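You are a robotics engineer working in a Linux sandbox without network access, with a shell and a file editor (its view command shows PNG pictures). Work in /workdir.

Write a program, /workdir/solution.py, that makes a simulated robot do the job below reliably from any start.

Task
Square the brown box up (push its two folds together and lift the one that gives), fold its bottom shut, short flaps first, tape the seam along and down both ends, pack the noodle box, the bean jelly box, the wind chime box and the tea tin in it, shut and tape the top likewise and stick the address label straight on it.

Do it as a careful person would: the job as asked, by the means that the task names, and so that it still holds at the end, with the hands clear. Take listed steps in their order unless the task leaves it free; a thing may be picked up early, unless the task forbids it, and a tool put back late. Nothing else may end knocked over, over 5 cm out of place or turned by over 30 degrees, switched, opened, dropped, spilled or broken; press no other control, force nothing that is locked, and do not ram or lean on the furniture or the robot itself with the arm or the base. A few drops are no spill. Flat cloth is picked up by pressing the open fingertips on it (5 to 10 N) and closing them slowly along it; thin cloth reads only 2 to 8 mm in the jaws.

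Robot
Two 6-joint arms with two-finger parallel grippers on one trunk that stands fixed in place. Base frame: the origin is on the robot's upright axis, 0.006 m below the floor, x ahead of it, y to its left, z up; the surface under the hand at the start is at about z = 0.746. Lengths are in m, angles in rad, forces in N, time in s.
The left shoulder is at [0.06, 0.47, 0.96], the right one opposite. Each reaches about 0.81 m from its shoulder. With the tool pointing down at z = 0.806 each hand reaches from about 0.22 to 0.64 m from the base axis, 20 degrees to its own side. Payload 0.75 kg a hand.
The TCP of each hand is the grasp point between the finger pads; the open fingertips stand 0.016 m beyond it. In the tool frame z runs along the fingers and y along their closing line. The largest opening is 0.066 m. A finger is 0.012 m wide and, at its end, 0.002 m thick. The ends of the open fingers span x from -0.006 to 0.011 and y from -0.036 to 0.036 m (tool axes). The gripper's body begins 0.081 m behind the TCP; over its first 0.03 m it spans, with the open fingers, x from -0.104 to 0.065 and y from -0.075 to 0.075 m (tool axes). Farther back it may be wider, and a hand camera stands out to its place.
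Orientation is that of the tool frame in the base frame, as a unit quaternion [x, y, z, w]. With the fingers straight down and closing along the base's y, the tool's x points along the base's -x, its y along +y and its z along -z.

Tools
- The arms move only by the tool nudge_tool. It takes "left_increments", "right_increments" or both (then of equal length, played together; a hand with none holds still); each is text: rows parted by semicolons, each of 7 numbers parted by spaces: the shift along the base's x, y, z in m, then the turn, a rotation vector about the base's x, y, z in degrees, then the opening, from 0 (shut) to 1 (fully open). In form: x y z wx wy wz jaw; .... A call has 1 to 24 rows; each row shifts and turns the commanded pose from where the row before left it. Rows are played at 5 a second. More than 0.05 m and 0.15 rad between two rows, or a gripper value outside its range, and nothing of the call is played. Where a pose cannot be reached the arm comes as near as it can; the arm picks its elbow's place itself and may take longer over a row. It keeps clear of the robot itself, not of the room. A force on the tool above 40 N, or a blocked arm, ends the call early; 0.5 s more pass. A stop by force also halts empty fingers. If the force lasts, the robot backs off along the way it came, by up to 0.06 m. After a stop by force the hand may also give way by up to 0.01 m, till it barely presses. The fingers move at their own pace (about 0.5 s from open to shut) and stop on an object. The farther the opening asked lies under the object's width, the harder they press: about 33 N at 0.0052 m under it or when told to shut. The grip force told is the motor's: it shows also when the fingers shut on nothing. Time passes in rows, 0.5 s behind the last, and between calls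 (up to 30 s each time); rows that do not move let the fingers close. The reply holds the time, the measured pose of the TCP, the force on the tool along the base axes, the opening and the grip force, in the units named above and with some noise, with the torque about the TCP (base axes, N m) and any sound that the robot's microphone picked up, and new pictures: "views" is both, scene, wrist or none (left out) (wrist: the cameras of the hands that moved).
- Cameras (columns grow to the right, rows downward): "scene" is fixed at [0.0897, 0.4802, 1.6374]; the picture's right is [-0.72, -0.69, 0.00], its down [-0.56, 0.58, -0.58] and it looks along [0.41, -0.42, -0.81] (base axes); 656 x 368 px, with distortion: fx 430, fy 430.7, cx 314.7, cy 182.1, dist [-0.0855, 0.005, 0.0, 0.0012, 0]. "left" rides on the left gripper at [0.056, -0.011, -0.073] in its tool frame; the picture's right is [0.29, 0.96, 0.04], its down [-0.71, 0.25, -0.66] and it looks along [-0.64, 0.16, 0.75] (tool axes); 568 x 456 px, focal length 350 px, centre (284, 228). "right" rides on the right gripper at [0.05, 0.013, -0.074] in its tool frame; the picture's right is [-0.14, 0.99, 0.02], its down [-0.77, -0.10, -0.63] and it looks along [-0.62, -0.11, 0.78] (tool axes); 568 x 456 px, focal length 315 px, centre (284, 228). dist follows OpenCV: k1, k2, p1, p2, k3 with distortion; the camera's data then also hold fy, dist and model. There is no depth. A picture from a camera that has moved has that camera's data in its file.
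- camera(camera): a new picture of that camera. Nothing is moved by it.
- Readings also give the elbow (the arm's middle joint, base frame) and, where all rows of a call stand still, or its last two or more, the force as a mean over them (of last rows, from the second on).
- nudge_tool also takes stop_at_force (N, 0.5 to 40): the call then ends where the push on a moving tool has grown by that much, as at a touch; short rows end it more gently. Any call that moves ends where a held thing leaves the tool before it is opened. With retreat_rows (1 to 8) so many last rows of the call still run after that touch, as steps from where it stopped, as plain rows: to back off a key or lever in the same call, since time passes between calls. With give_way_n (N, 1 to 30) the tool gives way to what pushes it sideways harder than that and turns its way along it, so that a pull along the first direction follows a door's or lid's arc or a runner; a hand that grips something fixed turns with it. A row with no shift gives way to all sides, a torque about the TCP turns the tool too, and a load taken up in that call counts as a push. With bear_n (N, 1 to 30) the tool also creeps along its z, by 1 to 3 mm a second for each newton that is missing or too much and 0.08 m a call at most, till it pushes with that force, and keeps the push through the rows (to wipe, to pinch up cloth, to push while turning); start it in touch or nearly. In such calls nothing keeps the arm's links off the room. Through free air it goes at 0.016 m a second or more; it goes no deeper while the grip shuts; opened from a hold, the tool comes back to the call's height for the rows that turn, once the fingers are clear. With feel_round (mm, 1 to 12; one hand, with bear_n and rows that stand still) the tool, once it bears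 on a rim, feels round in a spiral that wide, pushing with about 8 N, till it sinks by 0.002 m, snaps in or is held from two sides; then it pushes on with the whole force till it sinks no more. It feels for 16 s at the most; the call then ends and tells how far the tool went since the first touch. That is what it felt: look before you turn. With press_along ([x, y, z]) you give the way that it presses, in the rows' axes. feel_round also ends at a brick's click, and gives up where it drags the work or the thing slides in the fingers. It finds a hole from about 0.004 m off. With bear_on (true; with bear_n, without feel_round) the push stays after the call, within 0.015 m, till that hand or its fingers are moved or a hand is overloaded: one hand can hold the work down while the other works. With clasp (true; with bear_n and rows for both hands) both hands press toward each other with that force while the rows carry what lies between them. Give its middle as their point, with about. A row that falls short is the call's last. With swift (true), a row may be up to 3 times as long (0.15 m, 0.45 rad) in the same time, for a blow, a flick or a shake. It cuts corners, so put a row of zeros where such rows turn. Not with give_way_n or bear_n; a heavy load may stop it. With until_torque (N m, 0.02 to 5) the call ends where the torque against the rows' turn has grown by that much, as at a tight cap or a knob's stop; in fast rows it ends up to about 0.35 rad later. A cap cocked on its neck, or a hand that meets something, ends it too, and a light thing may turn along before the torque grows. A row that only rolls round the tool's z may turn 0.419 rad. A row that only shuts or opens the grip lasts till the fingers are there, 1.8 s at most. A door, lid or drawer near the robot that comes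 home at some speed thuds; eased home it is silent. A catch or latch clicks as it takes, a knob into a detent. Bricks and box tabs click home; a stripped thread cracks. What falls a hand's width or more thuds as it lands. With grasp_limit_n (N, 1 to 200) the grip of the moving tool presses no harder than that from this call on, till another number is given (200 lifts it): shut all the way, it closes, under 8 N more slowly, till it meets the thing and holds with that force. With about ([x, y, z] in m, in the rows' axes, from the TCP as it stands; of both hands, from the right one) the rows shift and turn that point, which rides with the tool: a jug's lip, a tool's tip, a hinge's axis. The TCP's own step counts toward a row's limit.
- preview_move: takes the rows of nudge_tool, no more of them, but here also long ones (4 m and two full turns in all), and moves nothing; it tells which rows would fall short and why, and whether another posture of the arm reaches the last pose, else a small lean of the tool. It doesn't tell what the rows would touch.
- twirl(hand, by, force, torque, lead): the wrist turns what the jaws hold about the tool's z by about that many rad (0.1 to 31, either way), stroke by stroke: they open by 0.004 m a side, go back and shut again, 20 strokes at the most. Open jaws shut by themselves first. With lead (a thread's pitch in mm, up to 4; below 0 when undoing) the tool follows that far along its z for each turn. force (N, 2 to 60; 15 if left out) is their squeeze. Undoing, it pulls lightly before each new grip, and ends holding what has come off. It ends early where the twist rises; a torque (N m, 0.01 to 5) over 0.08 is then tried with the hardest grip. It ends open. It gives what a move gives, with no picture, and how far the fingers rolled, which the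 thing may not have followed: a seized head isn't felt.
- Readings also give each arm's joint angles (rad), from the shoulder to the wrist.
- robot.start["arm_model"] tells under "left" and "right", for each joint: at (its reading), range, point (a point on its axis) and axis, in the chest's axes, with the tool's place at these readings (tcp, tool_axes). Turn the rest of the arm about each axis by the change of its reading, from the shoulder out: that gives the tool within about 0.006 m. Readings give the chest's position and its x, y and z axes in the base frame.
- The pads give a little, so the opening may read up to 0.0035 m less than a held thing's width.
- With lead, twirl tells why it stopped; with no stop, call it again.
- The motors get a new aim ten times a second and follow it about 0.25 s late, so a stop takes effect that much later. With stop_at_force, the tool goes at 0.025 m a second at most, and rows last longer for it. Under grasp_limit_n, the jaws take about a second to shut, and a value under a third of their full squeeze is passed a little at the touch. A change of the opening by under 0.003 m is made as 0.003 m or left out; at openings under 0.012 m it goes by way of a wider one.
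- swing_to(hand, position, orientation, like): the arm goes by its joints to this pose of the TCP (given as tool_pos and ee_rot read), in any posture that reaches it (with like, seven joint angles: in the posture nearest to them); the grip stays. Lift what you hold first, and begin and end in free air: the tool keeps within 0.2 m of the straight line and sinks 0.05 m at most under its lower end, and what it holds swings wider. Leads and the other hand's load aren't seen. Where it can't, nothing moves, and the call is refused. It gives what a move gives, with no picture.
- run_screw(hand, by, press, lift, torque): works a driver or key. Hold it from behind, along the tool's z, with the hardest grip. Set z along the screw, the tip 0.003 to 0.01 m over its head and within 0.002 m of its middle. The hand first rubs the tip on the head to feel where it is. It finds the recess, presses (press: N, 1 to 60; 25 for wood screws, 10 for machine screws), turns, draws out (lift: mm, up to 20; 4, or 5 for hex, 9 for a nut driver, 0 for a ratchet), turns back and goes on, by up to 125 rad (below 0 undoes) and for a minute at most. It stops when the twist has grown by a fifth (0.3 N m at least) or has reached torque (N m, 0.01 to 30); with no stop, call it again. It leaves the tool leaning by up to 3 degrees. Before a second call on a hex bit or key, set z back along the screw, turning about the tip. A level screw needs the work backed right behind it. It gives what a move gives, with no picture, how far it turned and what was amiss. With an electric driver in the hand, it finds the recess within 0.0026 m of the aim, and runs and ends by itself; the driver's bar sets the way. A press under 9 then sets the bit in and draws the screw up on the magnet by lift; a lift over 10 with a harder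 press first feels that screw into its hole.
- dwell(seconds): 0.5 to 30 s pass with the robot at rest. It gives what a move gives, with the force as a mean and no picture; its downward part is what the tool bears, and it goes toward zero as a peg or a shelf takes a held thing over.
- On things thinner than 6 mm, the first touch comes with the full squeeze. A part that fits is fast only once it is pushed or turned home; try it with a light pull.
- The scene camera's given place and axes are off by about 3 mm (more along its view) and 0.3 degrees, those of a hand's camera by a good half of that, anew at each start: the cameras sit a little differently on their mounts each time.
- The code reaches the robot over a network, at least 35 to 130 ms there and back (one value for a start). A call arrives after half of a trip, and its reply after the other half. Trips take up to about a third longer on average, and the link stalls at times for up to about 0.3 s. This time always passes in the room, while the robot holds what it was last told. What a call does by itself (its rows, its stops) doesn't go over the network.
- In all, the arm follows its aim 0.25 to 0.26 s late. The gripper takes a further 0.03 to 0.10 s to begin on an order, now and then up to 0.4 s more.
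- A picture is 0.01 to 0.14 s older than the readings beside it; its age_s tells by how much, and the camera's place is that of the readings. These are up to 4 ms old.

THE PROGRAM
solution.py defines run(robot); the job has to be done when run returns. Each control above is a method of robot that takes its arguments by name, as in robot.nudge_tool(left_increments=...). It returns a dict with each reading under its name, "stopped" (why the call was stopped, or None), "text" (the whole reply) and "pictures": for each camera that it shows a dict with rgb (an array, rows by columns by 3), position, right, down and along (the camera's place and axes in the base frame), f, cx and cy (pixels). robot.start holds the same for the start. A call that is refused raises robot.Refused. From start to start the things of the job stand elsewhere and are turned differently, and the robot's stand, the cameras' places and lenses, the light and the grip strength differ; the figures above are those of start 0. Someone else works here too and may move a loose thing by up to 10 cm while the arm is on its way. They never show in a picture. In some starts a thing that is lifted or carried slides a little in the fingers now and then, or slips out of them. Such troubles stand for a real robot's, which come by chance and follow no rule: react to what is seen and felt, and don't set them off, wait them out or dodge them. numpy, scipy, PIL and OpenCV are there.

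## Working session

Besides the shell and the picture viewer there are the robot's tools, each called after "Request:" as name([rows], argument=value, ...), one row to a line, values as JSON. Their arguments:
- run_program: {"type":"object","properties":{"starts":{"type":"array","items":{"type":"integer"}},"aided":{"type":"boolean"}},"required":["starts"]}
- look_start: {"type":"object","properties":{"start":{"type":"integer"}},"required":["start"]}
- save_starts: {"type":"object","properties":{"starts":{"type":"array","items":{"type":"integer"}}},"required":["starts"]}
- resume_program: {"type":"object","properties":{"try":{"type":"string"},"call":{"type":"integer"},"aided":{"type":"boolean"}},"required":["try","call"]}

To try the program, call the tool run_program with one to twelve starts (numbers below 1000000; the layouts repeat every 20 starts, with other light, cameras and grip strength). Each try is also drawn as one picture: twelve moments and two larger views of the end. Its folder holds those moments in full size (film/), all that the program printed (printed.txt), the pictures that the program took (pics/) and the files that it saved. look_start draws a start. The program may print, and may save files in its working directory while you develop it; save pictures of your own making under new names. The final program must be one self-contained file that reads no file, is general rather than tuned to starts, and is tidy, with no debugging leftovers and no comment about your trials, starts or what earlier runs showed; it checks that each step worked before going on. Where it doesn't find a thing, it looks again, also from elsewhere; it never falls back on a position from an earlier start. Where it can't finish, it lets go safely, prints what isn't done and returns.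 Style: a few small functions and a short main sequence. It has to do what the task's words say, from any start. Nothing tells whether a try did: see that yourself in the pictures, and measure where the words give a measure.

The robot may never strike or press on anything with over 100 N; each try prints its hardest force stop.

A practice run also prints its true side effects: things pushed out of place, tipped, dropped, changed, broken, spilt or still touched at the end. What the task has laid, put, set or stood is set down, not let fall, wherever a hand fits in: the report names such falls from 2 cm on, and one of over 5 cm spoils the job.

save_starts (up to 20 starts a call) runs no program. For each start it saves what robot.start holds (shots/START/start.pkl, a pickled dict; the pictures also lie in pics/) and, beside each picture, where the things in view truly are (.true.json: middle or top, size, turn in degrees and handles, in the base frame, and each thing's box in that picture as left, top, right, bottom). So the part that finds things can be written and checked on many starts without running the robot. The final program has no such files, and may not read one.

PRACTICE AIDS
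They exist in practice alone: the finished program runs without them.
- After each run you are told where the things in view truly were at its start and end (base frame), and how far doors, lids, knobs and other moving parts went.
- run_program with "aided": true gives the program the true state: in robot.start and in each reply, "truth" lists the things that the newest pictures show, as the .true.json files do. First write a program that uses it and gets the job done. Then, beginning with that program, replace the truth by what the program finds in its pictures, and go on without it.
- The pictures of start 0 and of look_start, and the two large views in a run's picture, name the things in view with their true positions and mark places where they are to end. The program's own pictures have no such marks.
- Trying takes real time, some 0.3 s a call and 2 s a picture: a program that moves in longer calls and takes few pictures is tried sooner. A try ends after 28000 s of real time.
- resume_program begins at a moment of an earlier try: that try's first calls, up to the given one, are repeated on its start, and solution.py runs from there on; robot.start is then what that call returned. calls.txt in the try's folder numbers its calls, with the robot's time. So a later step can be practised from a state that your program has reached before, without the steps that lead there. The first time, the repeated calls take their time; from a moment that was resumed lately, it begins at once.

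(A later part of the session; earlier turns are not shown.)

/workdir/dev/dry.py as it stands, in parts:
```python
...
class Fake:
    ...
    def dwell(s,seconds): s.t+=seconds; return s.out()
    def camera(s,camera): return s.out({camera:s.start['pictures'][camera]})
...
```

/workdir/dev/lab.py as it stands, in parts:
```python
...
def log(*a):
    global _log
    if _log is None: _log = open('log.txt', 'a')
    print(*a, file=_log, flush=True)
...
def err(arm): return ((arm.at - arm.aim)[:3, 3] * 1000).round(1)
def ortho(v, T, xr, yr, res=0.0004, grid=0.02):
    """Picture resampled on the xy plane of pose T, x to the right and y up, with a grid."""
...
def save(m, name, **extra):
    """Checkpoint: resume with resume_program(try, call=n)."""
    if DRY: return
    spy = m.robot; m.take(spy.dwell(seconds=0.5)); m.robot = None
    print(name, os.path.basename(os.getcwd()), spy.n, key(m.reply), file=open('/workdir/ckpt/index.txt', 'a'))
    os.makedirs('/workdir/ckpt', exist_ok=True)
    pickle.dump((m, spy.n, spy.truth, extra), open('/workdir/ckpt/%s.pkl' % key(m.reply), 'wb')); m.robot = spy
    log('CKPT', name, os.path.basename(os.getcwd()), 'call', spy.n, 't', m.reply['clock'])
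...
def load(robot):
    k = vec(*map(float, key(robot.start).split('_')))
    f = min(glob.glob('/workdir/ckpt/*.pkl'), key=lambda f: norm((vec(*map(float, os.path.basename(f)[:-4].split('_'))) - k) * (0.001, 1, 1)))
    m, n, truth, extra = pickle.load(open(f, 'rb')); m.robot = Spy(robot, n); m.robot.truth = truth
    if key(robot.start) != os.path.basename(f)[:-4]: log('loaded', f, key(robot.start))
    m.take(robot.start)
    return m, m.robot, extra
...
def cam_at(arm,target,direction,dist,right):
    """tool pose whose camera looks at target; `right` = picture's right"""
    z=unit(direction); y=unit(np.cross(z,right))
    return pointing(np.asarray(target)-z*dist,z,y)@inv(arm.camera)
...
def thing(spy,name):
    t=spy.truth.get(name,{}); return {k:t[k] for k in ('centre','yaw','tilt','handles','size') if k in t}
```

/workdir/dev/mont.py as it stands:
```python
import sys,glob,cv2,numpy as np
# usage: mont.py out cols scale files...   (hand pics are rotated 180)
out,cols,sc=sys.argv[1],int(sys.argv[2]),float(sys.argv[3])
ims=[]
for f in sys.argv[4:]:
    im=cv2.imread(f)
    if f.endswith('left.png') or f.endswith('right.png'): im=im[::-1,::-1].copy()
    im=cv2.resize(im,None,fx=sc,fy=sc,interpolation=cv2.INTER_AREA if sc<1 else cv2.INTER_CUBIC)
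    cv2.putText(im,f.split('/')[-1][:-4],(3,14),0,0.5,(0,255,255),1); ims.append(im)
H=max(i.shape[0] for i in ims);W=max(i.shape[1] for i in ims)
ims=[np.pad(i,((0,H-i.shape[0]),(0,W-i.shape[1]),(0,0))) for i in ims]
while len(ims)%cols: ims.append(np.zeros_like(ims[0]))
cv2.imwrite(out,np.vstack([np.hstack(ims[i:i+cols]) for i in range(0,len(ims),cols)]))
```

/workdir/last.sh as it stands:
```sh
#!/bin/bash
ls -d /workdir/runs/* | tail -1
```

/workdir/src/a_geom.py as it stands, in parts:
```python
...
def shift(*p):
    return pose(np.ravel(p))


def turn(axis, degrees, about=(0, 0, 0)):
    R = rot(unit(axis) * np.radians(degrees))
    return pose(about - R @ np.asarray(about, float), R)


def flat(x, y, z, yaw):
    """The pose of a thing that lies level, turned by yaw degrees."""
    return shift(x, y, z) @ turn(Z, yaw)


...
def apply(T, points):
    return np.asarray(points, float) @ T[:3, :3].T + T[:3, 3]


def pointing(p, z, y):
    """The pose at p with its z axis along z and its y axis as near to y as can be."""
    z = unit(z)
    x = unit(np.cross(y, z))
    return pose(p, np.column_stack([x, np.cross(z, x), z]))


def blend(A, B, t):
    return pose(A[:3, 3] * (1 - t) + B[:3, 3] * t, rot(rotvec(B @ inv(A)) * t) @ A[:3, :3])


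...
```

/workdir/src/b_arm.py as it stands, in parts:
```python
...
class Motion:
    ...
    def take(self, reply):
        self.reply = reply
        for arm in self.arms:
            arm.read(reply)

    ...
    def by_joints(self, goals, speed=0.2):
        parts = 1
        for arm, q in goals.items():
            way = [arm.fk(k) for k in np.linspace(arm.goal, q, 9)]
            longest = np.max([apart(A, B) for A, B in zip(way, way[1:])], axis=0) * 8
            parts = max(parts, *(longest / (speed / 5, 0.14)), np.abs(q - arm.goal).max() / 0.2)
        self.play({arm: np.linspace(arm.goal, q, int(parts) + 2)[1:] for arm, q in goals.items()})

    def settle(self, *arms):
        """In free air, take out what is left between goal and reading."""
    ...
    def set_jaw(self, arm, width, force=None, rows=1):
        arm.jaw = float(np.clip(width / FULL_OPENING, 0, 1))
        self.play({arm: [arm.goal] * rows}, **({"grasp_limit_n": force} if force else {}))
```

View /workdir/tmp/a.png

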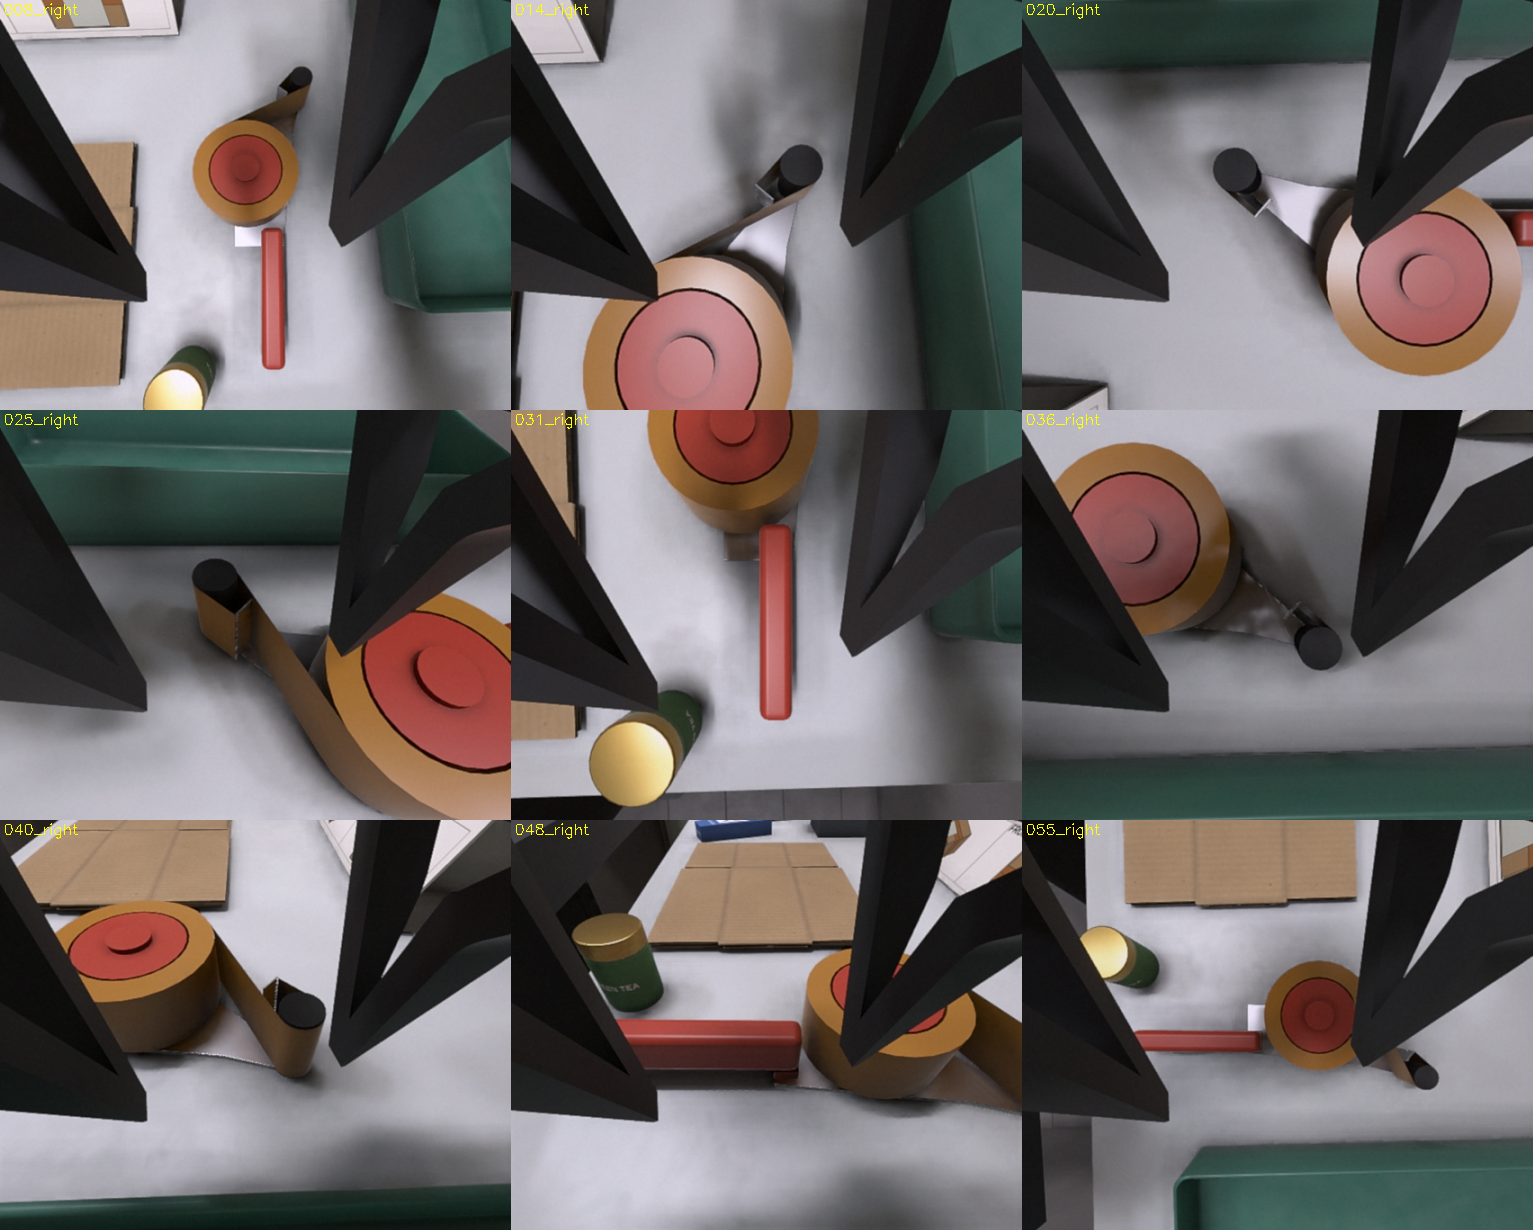

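```bash
cd /workdir && cat > tmp/g1.py <<'EOF'
import sys; sys.path.insert(0,'/workdir/dev')
from lab import *
V=pickle.load(open('/workdir/runs/014_start7/views.pkl','rb'))
G=flat(0.432,-0.417,0.732,-4.0)
a=ortho(V[0],G@shift(0,0,.054),(-.18,.18),(-.08,.08),0.0005)
b=ortho(V[2],G@shift(0,0,.054),(0,.18),(-.07,.01),0.00025,0.01)
c=ortho(V[4],G@shift(0,0,.044),(-.18,.18),(-.08,.08),0.0005)
d=ortho(V[5],G@shift(0,0,.054),(0,.18),(-.07,.01),0.00025,0.01)
e=ortho(V[8],G@shift(0,0,.054),(-.18,.18),(-.08,.08),0.0005)
f=ortho(V[7],G@shift(0,-.029,0)@turn(X,90),(-.12,.06),(-.01,.07),0.00025,0.01)
cv2.imwrite('/workdir/tmp/a.png',np.vstack([np.hstack([a,b[:320,:720]]),np.hstack([c,d[:320,:720]]),np.hstack([e,f[:320,:720]])]))
EOF
python3 tmp/g1.py
```

```text
(no output)
```

View /workdir/tmp/a.png

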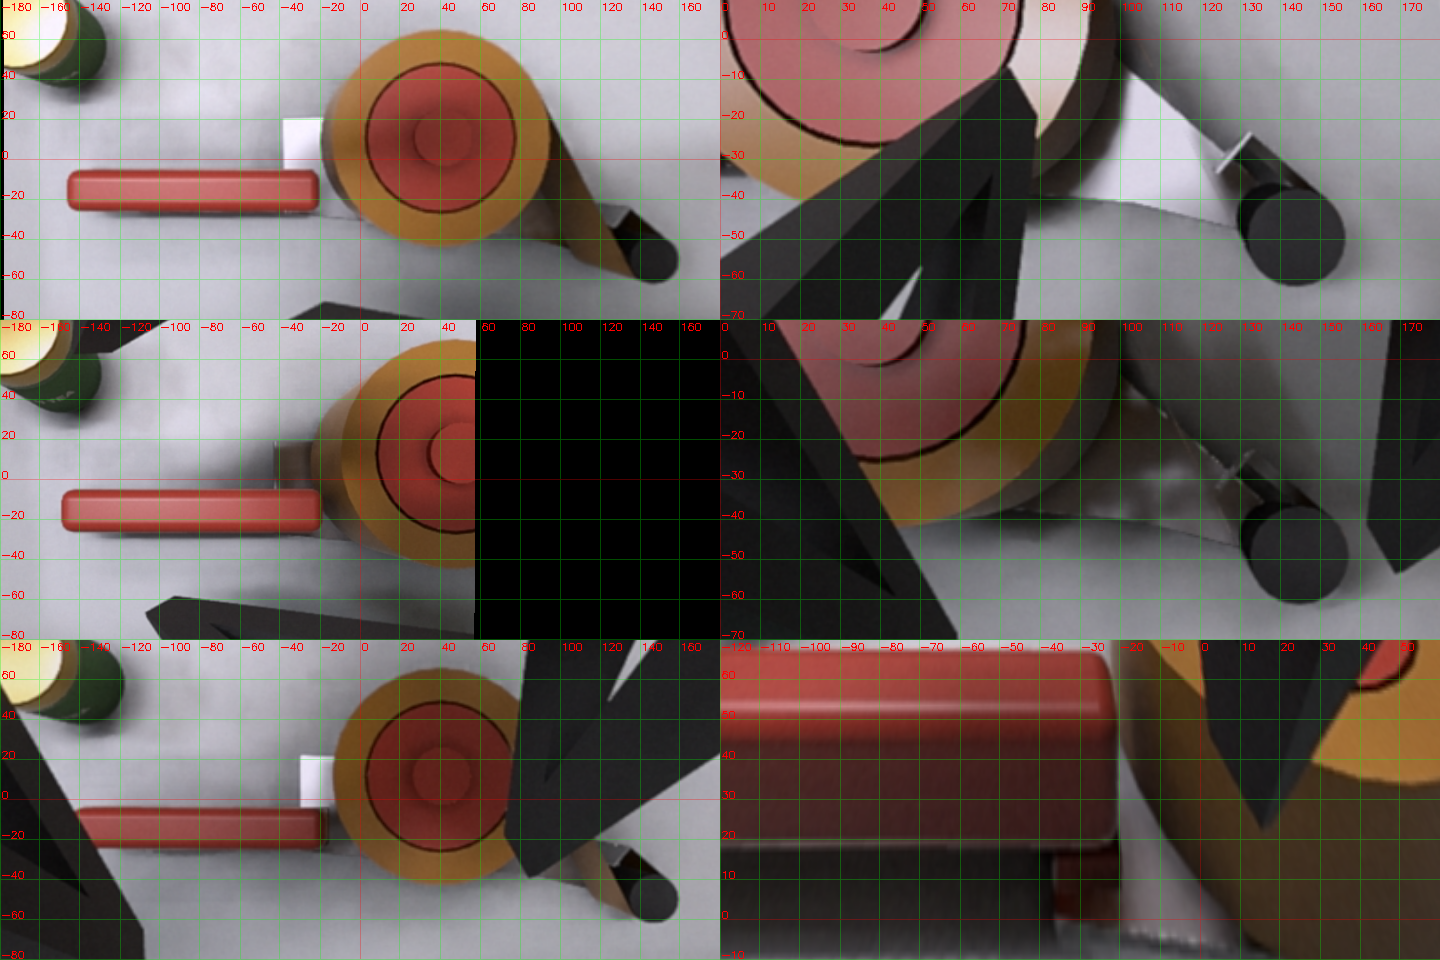

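```bash
cd /workdir
cat > solution.py <<'EOF'
import sys; sys.path.insert(0,'/workdir/dev')
from lab import *
@guard
def run(robot):
    m,spy,e=load(robot); L,R=m.arms; G=e['G']
    GRIP=pointing((-0.045,-0.017,0.032),-Z,Y)
    H=G@GRIP
    def rep(s):
        spy.camera(camera='right'); t=thing(spy,'red tape gun')
        if t: log(s,spy.n,t['yaw'],t['tilt'],'centre/handle in G:',apply(GRIP@inv(R.at),[t['centre'],t['handles'][0]]).ravel()*1000,'err',err(R),R.width,R.force,m.reply['right_grasp_force'])
    m.set_jaw(R,0.05); m.go(R,shift(0,0,.04)@H); m.settle(R); m.go(R,H,speed=.05); m.settle(R); rep('open')
    m.set_jaw(R,0,200,3); rep('shut')
    m.go(R,shift(0,0,.03)@H,speed=.03); rep('3cm')
    m.go(R,shift(0,0,.25)@H,speed=.1); rep('25cm')
    m.take(spy.dwell(seconds=5)); rep('wait')
    T=pointing((0.42,-0.12,1.05),Y,X)
    m.by_joints({R:R.ik(T,R.goal)}); log(R.goal); rep('down'); m.settle(R); log(R.trim)
    spy.camera(camera='scene')
    save(m,'gun',G=G,GRIP=GRIP)
EOF
python3 dev/dry.py above v
```

```text
open 59 -4.0 0 centre/handle in G: [  -8.755   -0.408   16.523 -101.724  -17.242   19.571] err [ 8.2 -0.1 11.2] 0.050000016 [12.1  2.2 -2.2] 0.1
shut 61 -4.0 0 centre/handle in G: [  -8.755   -0.408   16.523 -101.724  -17.242   19.571] err [ 8.2 -0.1 11.2] 0.0 [12.1  2.2 -2.2] 0.1
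3cm 63 -4.0 0 centre/handle in G: [  -8.723   -0.402  -13.69  -101.692  -17.236  -10.634] err [ 7.2 -0.3 11.4] 0.0 [12.1  2.2 -2.2] 0.1
25cm 65 -4.0 0 centre/handle in G: [  -7.987   -0.26  -234.769 -100.954  -17.094 -231.661] err [-0.8 -1.2 12.3] 0.0 [12.1  2.2 -2.2] 0.1
wait 67 -4.0 0 centre/handle in G: [  -7.987   -0.26  -234.769 -100.954  -17.094 -231.661] err [-0.8 -1.2 12.3] 0.0 [12.1  2.2 -2.2] 0.1
[0.395 0.308 1.896 1.813 1.255 0.898]
down 69 -4.0 0 centre/handle in G: [242.407  -1.441 329.446 243.432 -95.414 339.646] err [ 0.2  0.2 -1.2] 0.0 [12.1  2.2 -2.2] 0.1
[ 0.002  0.014  0.004  0.001 -0.003  0.002]
 t=25
```

Request:
resume_program(try="014_start7", call=49, aided=true)

```text
start 7: the program ran to its end; ended at 81 s after 21 calls; force stops 0; side effects: gift gun is still touched; picture: runs/015_start7/film.png
truly, at the start (base frame, m): brown box middle [0.408, 0.0, 0.734], turned -92.0 degrees; noodle box middle [0.359, 0.19, 0.747], turned -71.0 degrees; brown box inside top [0.363, 0.002, 0.815], turned -92.0 degrees; bean jelly box middle [0.491, 0.348, 0.746], turned 104.0 degrees; wind chime box middle [0.297, 0.438, 0.758], turned -158.0 degrees; tea tin middle [0.269, -0.338, 0.766], turned -99.0 degrees; address label middle [0.567, 0.223, 0.807], turned -92.0 degrees; brown box back wall middle [0.401, -0.16, 0.743], turned to 178.0 degrees (shut 90.0, open 0.0); brown box back top flap middle [0.493, -0.164, 0.743], turned to 0.0 degrees (shut 90.0, open 0.0); brown box back bottom flap middle [0.31, -0.156, 0.743], turned to 0.0 degrees (shut 90.0, open 0.0); brown box left wall middle [0.409, 0.035, 0.74], turned to 2.0 degrees (shut 90.0, open 0.0); brown box front top flap middle [0.499, -0.004, 0.734], turned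 to 0.0 degrees (shut 90.0, open 0.0); brown box front bottom flap middle [0.317, 0.003, 0.734], turned to 0.0 degrees (shut 90.0, open 0.0); brown box left top flap middle [0.497, 0.031, 0.74], turned to 0.0 degrees (shut 90.0, open 0.0); brown box left bottom flap middle [0.322, 0.038, 0.74], turned to 0.0 degrees (shut 90.0, open 0.0); red tape gun middle [0.432, -0.417, 0.761], turned -4.0 degrees
truly, at the end (base frame, m): brown box middle [0.408, 0.0, 0.734], turned -92.0 degrees; noodle box middle [0.359, 0.19, 0.747], turned -71.0 degrees; brown box inside top [0.363, 0.002, 0.815], turned -92.0 degrees; bean jelly box middle [0.491, 0.348, 0.746], turned 104.0 degrees; wind chime box middle [0.297, 0.438, 0.758], turned -158.0 degrees; tea tin middle [0.269, -0.338, 0.766], turned -99.0 degrees; address label middle [0.567, 0.223, 0.807], turned -92.0 degrees; red tape gun middle [0.437, -0.119, 1.002], turned 136.0 degrees; brown box back wall middle [0.401, -0.16, 0.743], turned to 178.0 degrees (shut 90.0, open 0.0); brown box back top flap middle [0.493, -0.164, 0.743], turned to 0.0 degrees (shut 90.0, open 0.0); brown box back bottom flap middle [0.31, -0.156, 0.743], turned to 0.0 degrees (shut 90.0, open 0.0); brown box front top flap middle [0.499, -0.004, 0.734], turned to 0.0 degrees (shut 90.0, open 0.0); brown box left wall middle [0.409, 0.035, 0.74], turned to 2.0 degrees (shut 90.0, open 0.0); brown box left top flap middle [0.497, 0.031, 0.74], turned to 0.0 degrees (shut 90.0, open 0.0); brown box front bottom flap middle [0.317, 0.003, 0.734], turned to 0.0 degrees (shut 90.0, open 0.0); brown box left bottom flap middle [0.322, 0.038, 0.74], turned to 0.0 degrees (shut 90.0, open 0.0)
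truly, parts that move: brown box back wall turns from 90 (shut) to 0 (open) degrees: 178 at the start, 178 to 178 on the way, 178 at the end; brown box back top flap turns from 90 (shut) to 0 (open) degrees: 0 at the start, 0 to 0 on the way, 0 at the end; brown box back bottom flap turns from 90 (shut) to 0 (open) degrees: 0 at the start, 0 to 0 on the way, 0 at the end; brown box left wall turns from 90 (shut) to 0 (open) degrees: 2 at the start, 2 to 2 on the way, 2 at the end; brown box front top flap turns from 90 (shut) to 0 (open) degrees: 0 at the start, 0 to 0 on the way, 0 at the end; brown box front bottom flap turns from 90 (shut) to 0 (open) degrees: 0 at the start, 0 to 0 on the way, 0 at the end; brown box left top flap turns from 90 (shut) to 0 (open) degrees: 0 at the start, 0 to 0 on the way, 0 at the end; brown box left bottom flap turns from 90 (shut) to 0 (open) degrees: 0 at the start, 0 to 0 on the way, 0 at the end
```

```bash
cd /workdir && R=$(./last.sh); cat $R/log.txt; ls $R $R/pics | head -40; cat $R/calls.txt | tail -5 | cut -c1-150; rm tmp/a.png; python3 dev/mont.py tmp/a.png 4 0.6 $(ls $R/pics/*.png | tail -n 8)
```

```text
loaded /workdir/ckpt/54.5_1.7845_0.7988.pkl 54.5_1.7845_0.7984
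open 56 -4.0 0 centre/handle in G: [ -0.616  -0.694  29.803 -93.662 -17.381  29.768] err [ 0.6  0.7 -0.8] 0.05 [-9.  -0.6  5.1] 0.0
shut 58 -4.0 0 centre/handle in G: [ -1.478  -0.956  29.388 -94.487 -18.455  29.54 ] err [ 1.5  0.8 -0.4] 0.0218 [-8.9 -1.1  4.9] 33.3
3cm 60 -4.0 1 centre/handle in G: [ -2.122  -1.251  29.277 -95.174 -17.934  29.201] err [-1.8  0.2 -4.8] 0.0218 [ -1.6   0.  -14.2] 32.3
25cm 62 -4.0 1 centre/handle in G: [ -0.718  -0.829  28.768 -94.753 -18.356  29.198] err [ 0.8  0.7 -6. ] 0.0218 [  2.9  -0.3 -11.9] 32.2
wait 64 -4.0 1 centre/handle in G: [ -0.666  -0.819  27.927 -94.701 -18.346  28.262] err [ 0.8  0.7 -5.1] 0.0218 [  1.2   0.  -12.2] 32.6
[0.395 0.308 1.896 1.813 1.255 0.898]
down 66 -125.0 90 centre/handle in G: [  1.896  -0.326  30.446 -91.017 -16.852  30.667] err [ 1.6  0.1 -5. ] 0.0218 [ 3.  -0.6  0.6] 32.7
[-0.002  0.019 -0.005 -0.013 -0.005  0.007]
CKPT gun 015_start7 call 70 t 80.5
/workdir/runs/015_start7:
calls.txt
film
film.png
log.txt
pics
printed.txt
solution.py

/workdir/runs/015_start7/pics:
068_right.json
068_right.png
070_right.json
070_right.png
072_right.json
072_right.png
075_right.json
075_right.png
078_right.json
078_right.png
080_right.json
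080_right.png
084_scene.json
084_scene.png
66 77.5 s camera
67 78.4 s nudge_tool
68 79.2 s nudge_tool
69 79.3 s camera
70 80.5 s dwell
```

View /workdir/tmp/a.png

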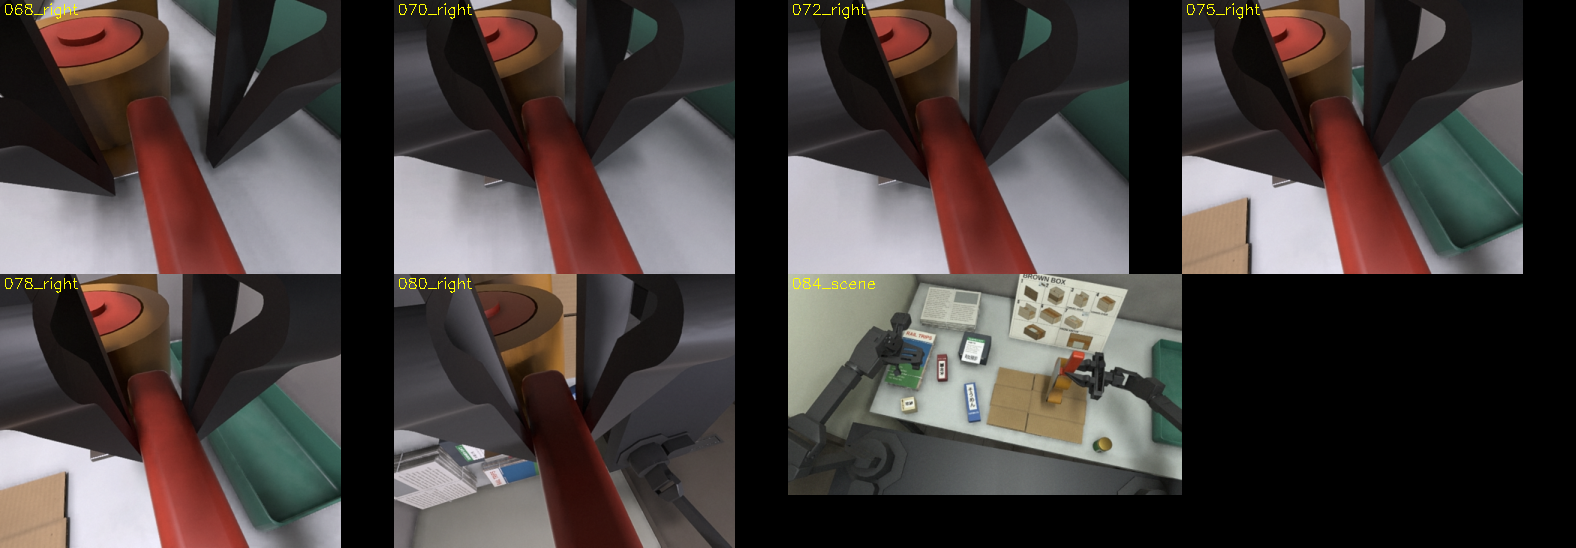

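```bash
cd /workdir && cat > show.sh <<'EOF'
#!/bin/bash
# show.sh cols scale pattern [last n]
cd /workdir; R=$(./last.sh); cat $R/log.txt; rm -f tmp/a.png; python3 dev/mont.py tmp/a.png $1 $2 $(ls $R/pics/*$3.png | grep -v /000_ | tail -n ${4:-99})
EOF
chmod +x show.sh
cat > solution.py <<'EOF'
import sys; sys.path.insert(0,'/workdir/dev')
from lab import *
@guard
def run(robot):
    m,spy,e=load(robot); L,R=m.arms; G=e['G']; GRIP=e['GRIP']
    ROLLER=vec(.1415,-.0505,.029)
    def gun(x,z,phi): return pointing((x,-0.10,0.7455+0.012+z),-Y,X)@turn(Z,-phi)@shift(-ROLLER)@GRIP
    def rep(s):
        spy.camera(camera='left'); t=thing(spy,'red tape gun')
        if t: log(s,spy.n,'in G:',(apply(GRIP@inv(R.at),[t['centre'],t['handles'][0]]).ravel()*1000).round(),'roller',apply(R.at@inv(GRIP),ROLLER),R.force,thing(spy,'brown box').get('centre'),[n for n in spy.fresh if 'tape' in n])
    m.by_joints({L:L.ik(cam_at(L,(0.44,-0.1,0.80),(0.15,-1,-0.35),0.25,X),L.goal)})
    m.go(R,gun(.5,.02,-20)); m.settle(R); rep('above')
    m.go(R,gun(.5,-.012,-20),speed=.03); rep('press')
    m.go(R,gun(.45,-.012,-20),speed=.04); rep('5')
    m.go(R,gun(.40,-.012,-20),speed=.04); rep('10')
    save(m,'taped',**e)
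    m.go(R,gun(.37,.03,-20),speed=.04); rep('lift')
    m.go(R,gun(.37,.04,20),speed=.04); rep('20')
    m.go(R,gun(.37,.05,50),speed=.04); rep('50')
    m.go(R,gun(.34,.05,55),speed=.04); rep('pull')
    m.go(R,gun(.30,.05,55),speed=.04); rep('pull')
EOF
python3 dev/dry.py gun
```

```text
dry ok t=24
```

Request:
resume_program(try="015_start7", call=70, aided=true)

```text
start 7: the program ran to its end; ended at 109 s after 23 calls; force stops 0; side effects: gift gun is still touched; picture: runs/016_start7/film.png
truly, at the start (base frame, m): brown box middle [0.408, 0.0, 0.734], turned -92.0 degrees; noodle box middle [0.359, 0.19, 0.747], turned -71.0 degrees; brown box inside top [0.363, 0.002, 0.815], turned -92.0 degrees; bean jelly box middle [0.491, 0.348, 0.746], turned 104.0 degrees; wind chime box middle [0.297, 0.438, 0.758], turned -158.0 degrees; tea tin middle [0.269, -0.338, 0.766], turned -99.0 degrees; address label middle [0.567, 0.223, 0.807], turned -92.0 degrees; brown box back wall middle [0.401, -0.16, 0.743], turned to 178.0 degrees (shut 90.0, open 0.0); brown box back top flap middle [0.493, -0.164, 0.743], turned to 0.0 degrees (shut 90.0, open 0.0); brown box back bottom flap middle [0.31, -0.156, 0.743], turned to 0.0 degrees (shut 90.0, open 0.0); brown box left wall middle [0.409, 0.035, 0.74], turned to 2.0 degrees (shut 90.0, open 0.0); brown box front top flap middle [0.499, -0.004, 0.734], turned to 0.0 degrees (shut 90.0, open 0.0); brown box front bottom flap middle [0.317, 0.003, 0.734], turned to 0.0 degrees (shut 90.0, open 0.0); brown box left top flap middle [0.497, 0.031, 0.74], turned to 0.0 degrees (shut 90.0, open 0.0); brown box left bottom flap middle [0.322, 0.038, 0.74], turned to 0.0 degrees (shut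 90.0, open 0.0); red tape gun middle [0.432, -0.417, 0.761], turned -4.0 degrees
truly, at the end (base frame, m): noodle box middle [0.359, 0.19, 0.747], turned -71.0 degrees; brown box inside top [0.363, 0.002, 0.815], turned -92.0 degrees; bean jelly box middle [0.491, 0.348, 0.746], turned 104.0 degrees; wind chime box middle [0.297, 0.438, 0.758], turned -158.0 degrees; tea tin middle [0.269, -0.338, 0.766], turned -99.0 degrees; address label middle [0.567, 0.223, 0.807], turned -92.0 degrees; brown box left wall middle [0.409, 0.035, 0.74], turned to 2.0 degrees (shut 90.0, open 0.0); red tape gun middle [0.466, -0.05, 0.831], turned 128.0 degrees; brown box left bottom flap middle [0.322, 0.038, 0.74], turned to 0.0 degrees (shut 90.0, open 0.0); brown box left top flap middle [0.496, 0.031, 0.74], turned to 0.3 degrees (shut 90.0, open 0.0); brown box front bottom flap middle [0.316, 0.003, 0.734], turned to 0.0 degrees (shut 90.0, open 0.0); brown box front top flap middle [0.499, -0.004, 0.734], turned to 0.0 degrees (shut 90.0, open 0.0); brown box back top flap middle [0.492, -0.164, 0.743], turned to 0.0 degrees (shut 90.0, open 0.0); brown box back wall middle [0.401, -0.16, 0.743], turned to 178.0 degrees (shut 90.0, open 0.0); brown box back bottom flap middle [0.31, -0.156, 0.743], turned to 0.0 degrees (shut 90.0, open 0.0); label feeder middle [0.593, 0.222, 0.769], turned -92.0 degrees
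truly, parts that move: brown box back wall turns from 90 (shut) to 0 (open) degrees: 178 at the start, 178 to 178 on the way, 178 at the end; brown box back top flap turns from 90 (shut) to 0 (open) degrees: 0 at the start, 0 to 0 on the way, 0 at the end; brown box back bottom flap turns from 90 (shut) to 0 (open) degrees: 0 at the start, 0 to 0 on the way, 0 at the end; brown box left wall turns from 90 (shut) to 0 (open) degrees: 2 at the start, 2 to 2 on the way, 2 at the end; brown box front top flap turns from 90 (shut) to 0 (open) degrees: 0 at the start, 0 to 0 on the way, 0 at the end; brown box front bottom flap turns from 90 (shut) to 0 (open) degrees: 0 at the start, 0 to 0 on the way, 0 at the end; brown box left top flap turns from 90 (shut) to 0 (open) degrees: 0 at the start, 0 to 0.4 on the way, 0.3 at the end; brown box left bottom flap turns from 90 (shut) to 0 (open) degrees: 0 at the start, 0 to 0 on the way, 0 at the end
```

```bash
cd /workdir && ./show.sh 3 0.8 left
```

```text
loaded /workdir/ckpt/80.5_1.7846_1.3472.pkl 80.5_1.7846_1.3457
above 76 in G: [ -5. -16. -38. -63. -13.  37.] roller [ 0.501 -0.099  0.779] [ -4.9 -10.   14.7] [0.408, 0.0, 0.734] ['red tape gun']
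press 78 in G: [-11. -15. -40. -65. -14.  38.] roller [ 0.504 -0.102  0.75 ] [-18.6 -17.9  17.1] [0.408, 0.0, 0.734] ['red tape gun']
5 80 in G: [-11.  -8. -38. -67. -14.  39.] roller [ 0.465 -0.111  0.728] [  8.8  -3.  -10.6] [0.408, 0.0, 0.734] ['red tape gun']
10 82 in G: [ -1.  -2. -30. -69. -16.  36.] roller [ 0.42  -0.11   0.729] [ 11.1   4.9 -12.9] [0.408, 0.0, 0.734] ['red tape gun']
CKPT taped 016_start7 call 83 t 96.1
lift 85 in G: [  5.  -0. -23. -70. -18.  32.] roller [ 0.387 -0.112  0.768] [ 12.2   4.9 -15. ] [0.408, 0.0, 0.734] ['red tape gun']
20 87 in G: [  4.   0. -24. -70. -17.  33.] roller [ 0.387 -0.105  0.773] [-13.8  -4.2   1.5] [0.408, 0.0, 0.734] ['red tape gun']
50 89 in G: [  5.  -0. -24. -70. -17.  33.] roller [ 0.384 -0.101  0.776] [-16.7  -5.1   3.3] [0.408, 0.0, 0.734] ['red tape gun']
pull 91 in G: [  5.   0. -24. -70. -18.  32.] roller [ 0.359 -0.099  0.781] [15.6  4.1 -9.1] [0.408, 0.0, 0.734] ['red tape gun']
pull 93 in G: [  1.   3. -26. -69. -18.  33.] roller [ 0.323 -0.099  0.781] [14.9  4.3 -8.3] [0.408, 0.0, 0.734] ['red tape gun']
```

View /workdir/tmp/a.png

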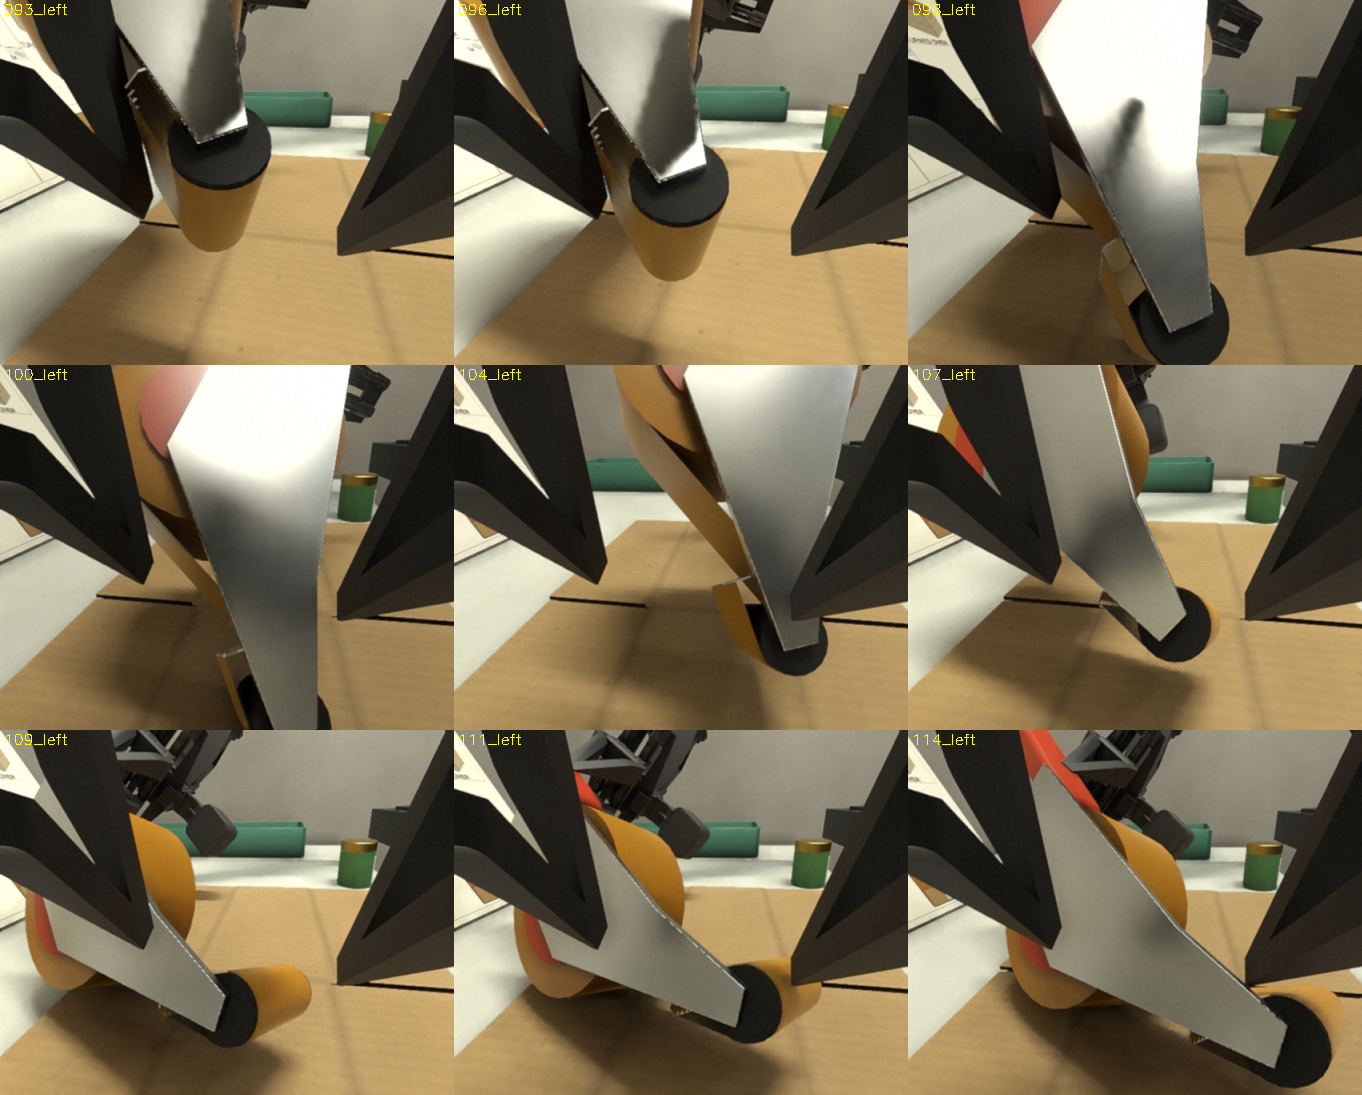

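```bash
cd /workdir && R=$(./last.sh); ls $R/film; sed -n 70,78p $R/calls.txt; python3 dev/mont.py tmp/a.png 2 1 $(ls $R/film/*.png | head -4)
```

```text
00_53s.png
01_59s.png
02_65s.png
03_73s.png
04_79s.png
05_84s.png
06_84s.png
07_90s.png
08_96s.png
09_102s.png
10_109s.png
11_109s.png
70 80.5 s dwell
71 84.3 s nudge_tool
72 86.0 s nudge_tool
73 86.8 s nudge_tool
74 87.7 s nudge_tool
75 88.5 s nudge_tool
76 88.6 s camera
77 90.5 s nudge_tool
78 90.6 s camera
```

View /workdir/tmp/a.png

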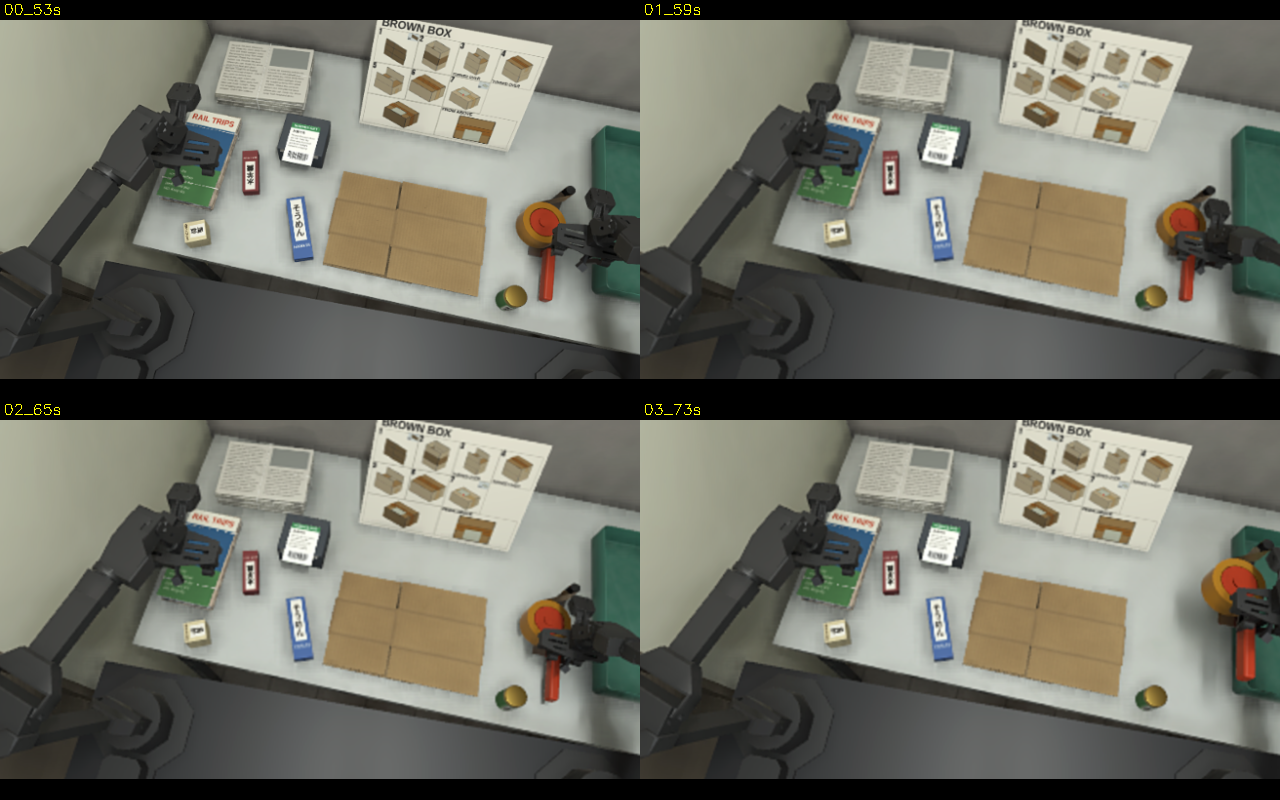

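```bash
cd /workdir && R=$(./last.sh); python3 dev/mont.py tmp/a.png 2 1 $R/film/05* $R/film/07*
```

```text
(no output)
```

View /workdir/tmp/a.png

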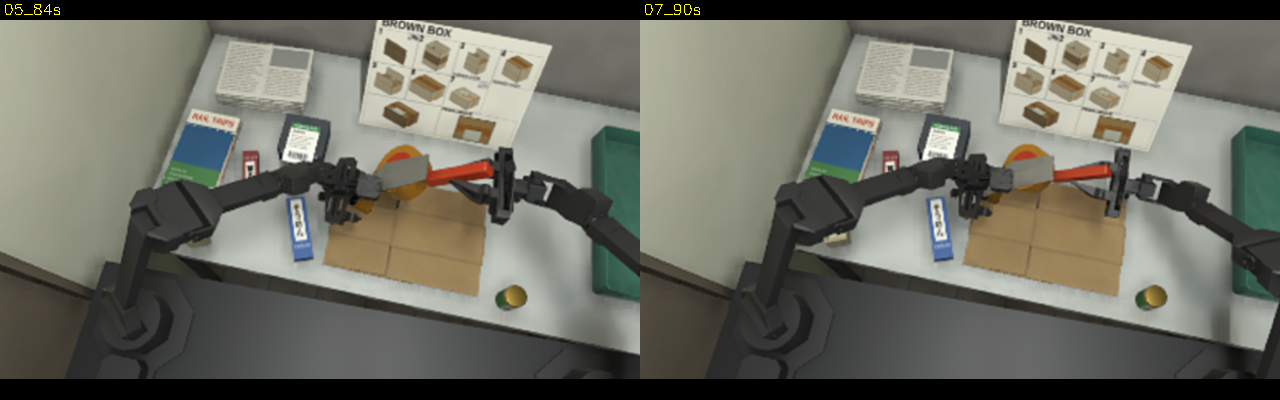

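```bash
cd /workdir && cat > solution.py <<'EOF'
import sys; sys.path.insert(0,'/workdir/dev')
from lab import *
@guard
def run(robot):
    m,spy,e=load(robot); L,R=m.arms; G=e['G']; GRIP=e['GRIP']
    ROLLER=vec(.1415,-.0505,.029)
    def gun(x,z,phi): return pointing((x,-0.10,0.7455+0.012+z),-Y,X)@turn(Z,-phi)@shift(-ROLLER)@GRIP
    def rep(s):
        spy.camera(camera='scene'); t=thing(spy,'red tape gun')
        if t: log(s,spy.n,m.reply['clock'],'in G:',(apply(GRIP@inv(R.at),[t['centre'],t['handles'][0]]).ravel()*1000).round(),'roller',apply(R.at@inv(GRIP),ROLLER),R.force,R.width)
    rep(0)
    A=R.aim
    for t in (.25,.5,.75,1): m.go(R,blend(A,gun(.5,.02,-20),t)); rep(t)
    m.go(R,gun(.4,.05,-20)); rep('x')
EOF
python3 dev/dry.py gun
```

```text
dry ok t=6
```

Request:
resume_program(try="015_start7", call=70, aided=true)

```text
start 7: the program ran to its end; ended at 87 s after 11 calls; force stops 0; side effects: gift gun is still touched; picture: runs/017_start7/film.png
truly, at the start (base frame, m): brown box middle [0.408, 0.0, 0.734], turned -92.0 degrees; noodle box middle [0.359, 0.19, 0.747], turned -71.0 degrees; brown box inside top [0.363, 0.002, 0.815], turned -92.0 degrees; bean jelly box middle [0.491, 0.348, 0.746], turned 104.0 degrees; wind chime box middle [0.297, 0.438, 0.758], turned -158.0 degrees; tea tin middle [0.269, -0.338, 0.766], turned -99.0 degrees; address label middle [0.567, 0.223, 0.807], turned -92.0 degrees; brown box back wall middle [0.401, -0.16, 0.743], turned to 178.0 degrees (shut 90.0, open 0.0); brown box back top flap middle [0.493, -0.164, 0.743], turned to 0.0 degrees (shut 90.0, open 0.0); brown box back bottom flap middle [0.31, -0.156, 0.743], turned to 0.0 degrees (shut 90.0, open 0.0); brown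 box left wall middle [0.409, 0.035, 0.74], turned to 2.0 degrees (shut 90.0, open 0.0); brown box front top flap middle [0.499, -0.004, 0.734], turned to 0.0 degrees (shut 90.0, open 0.0); brown box front bottom flap middle [0.317, 0.003, 0.734], turned to 0.0 degrees (shut 90.0, open 0.0); brown box left top flap middle [0.497, 0.031, 0.74], turned to 0.0 degrees (shut 90.0, open 0.0); brown box left bottom flap middle [0.322, 0.038, 0.74], turned to 0.0 degrees (shut 90.0, open 0.0); red tape gun middle [0.432, -0.417, 0.761], turned -4.0 degrees
truly, at the end (base frame, m): brown box middle [0.408, 0.0, 0.734], turned -92.0 degrees; noodle box middle [0.359, 0.19, 0.747], turned -71.0 degrees; brown box inside top [0.363, 0.002, 0.815], turned -92.0 degrees; bean jelly box middle [0.491, 0.348, 0.746], turned 104.0 degrees; wind chime box middle [0.297, 0.438, 0.758], turned -158.0 degrees; tea tin middle [0.269, -0.338, 0.766], turned -99.0 degrees; address label middle [0.567, 0.223, 0.807], turned -92.0 degrees; red tape gun middle [0.404, -0.049, 0.942], turned 64.0 degrees; brown box back wall middle [0.401, -0.16, 0.743], turned to 178.0 degrees (shut 90.0, open 0.0); brown box back bottom flap middle [0.31, -0.156, 0.743], turned to 0.0 degrees (shut 90.0, open 0.0); brown box front bottom flap middle [0.317, 0.003, 0.734], turned to 0.0 degrees (shut 90.0, open 0.0); brown box back top flap middle [0.493, -0.164, 0.743], turned to 0.0 degrees (shut 90.0, open 0.0); brown box left wall middle [0.409, 0.035, 0.74], turned to 2.0 degrees (shut 90.0, open 0.0); brown box left bottom flap middle [0.322, 0.038, 0.74], turned to 0.0 degrees (shut 90.0, open 0.0); brown box front top flap middle [0.499, -0.004, 0.734], turned to 0.0 degrees (shut 90.0, open 0.0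); brown box left top flap middle [0.497, 0.031, 0.74], turned to 0.0 degrees (shut 90.0, open 0.0)
truly, parts that move: brown box back wall turns from 90 (shut) to 0 (open) degrees: 178 at the start, 178 to 178 on the way, 178 at the end; brown box back top flap turns from 90 (shut) to 0 (open) degrees: 0 at the start, 0 to 0 on the way, 0 at the end; brown box back bottom flap turns from 90 (shut) to 0 (open) degrees: 0 at the start, 0 to 0 on the way, 0 at the end; brown box left wall turns from 90 (shut) to 0 (open) degrees: 2 at the start, 2 to 2 on the way, 2 at the end; brown box front top flap turns from 90 (shut) to 0 (open) degrees: 0 at the start, 0 to 0 on the way, 0 at the end; brown box front bottom flap turns from 90 (shut) to 0 (open) degrees: 0 at the start, 0 to 0 on the way, 0 at the end; brown box left top flap turns from 90 (shut) to 0 (open) degrees: 0 at the start, 0 to 0 on the way, 0 at the end; brown box left bottom flap turns from 90 (shut) to 0 (open) degrees: 0 at the start, 0 to 0 on the way, 0 at the end
```

```bash
cd /workdir && cat $(./last.sh)/log.txt
```

```text
loaded /workdir/ckpt/80.5_1.7846_1.3472.pkl 80.5_1.7846_1.3457
0 71 80.5 in G: [  3.   0. -34. -59. -18.  35.] roller [ 0.386 -0.117  0.86 ] [16.1  4.9 -9.2] 0.0218
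0.25 73 81.7 in G: [  4.   1. -35. -59. -17.  34.] roller [ 0.411 -0.113  0.841] [-12.8  -4.2  -1.1] 0.0218
0.5 75 82.8 in G: [  5.   1. -34. -59. -17.  35.] roller [ 0.44  -0.107  0.819] [-12.6  -4.2  -0.5] 0.0218
0.75 77 84.0 in G: [  4.   1. -34. -60. -16.  35.] roller [ 0.468 -0.103  0.8  ] [-14.3  -5.   -0.8] 0.0218
1 79 85.2 in G: [  5.   1. -33. -59. -17.  35.] roller [ 0.498 -0.099  0.781] [-13.8  -4.4   1. ] 0.0218
x 81 87.0 in G: [ 15.  -1. -21. -61. -19.  32.] roller [ 0.4   -0.099  0.806] [ 12.3   6.6 -13.4] 0.0218
```

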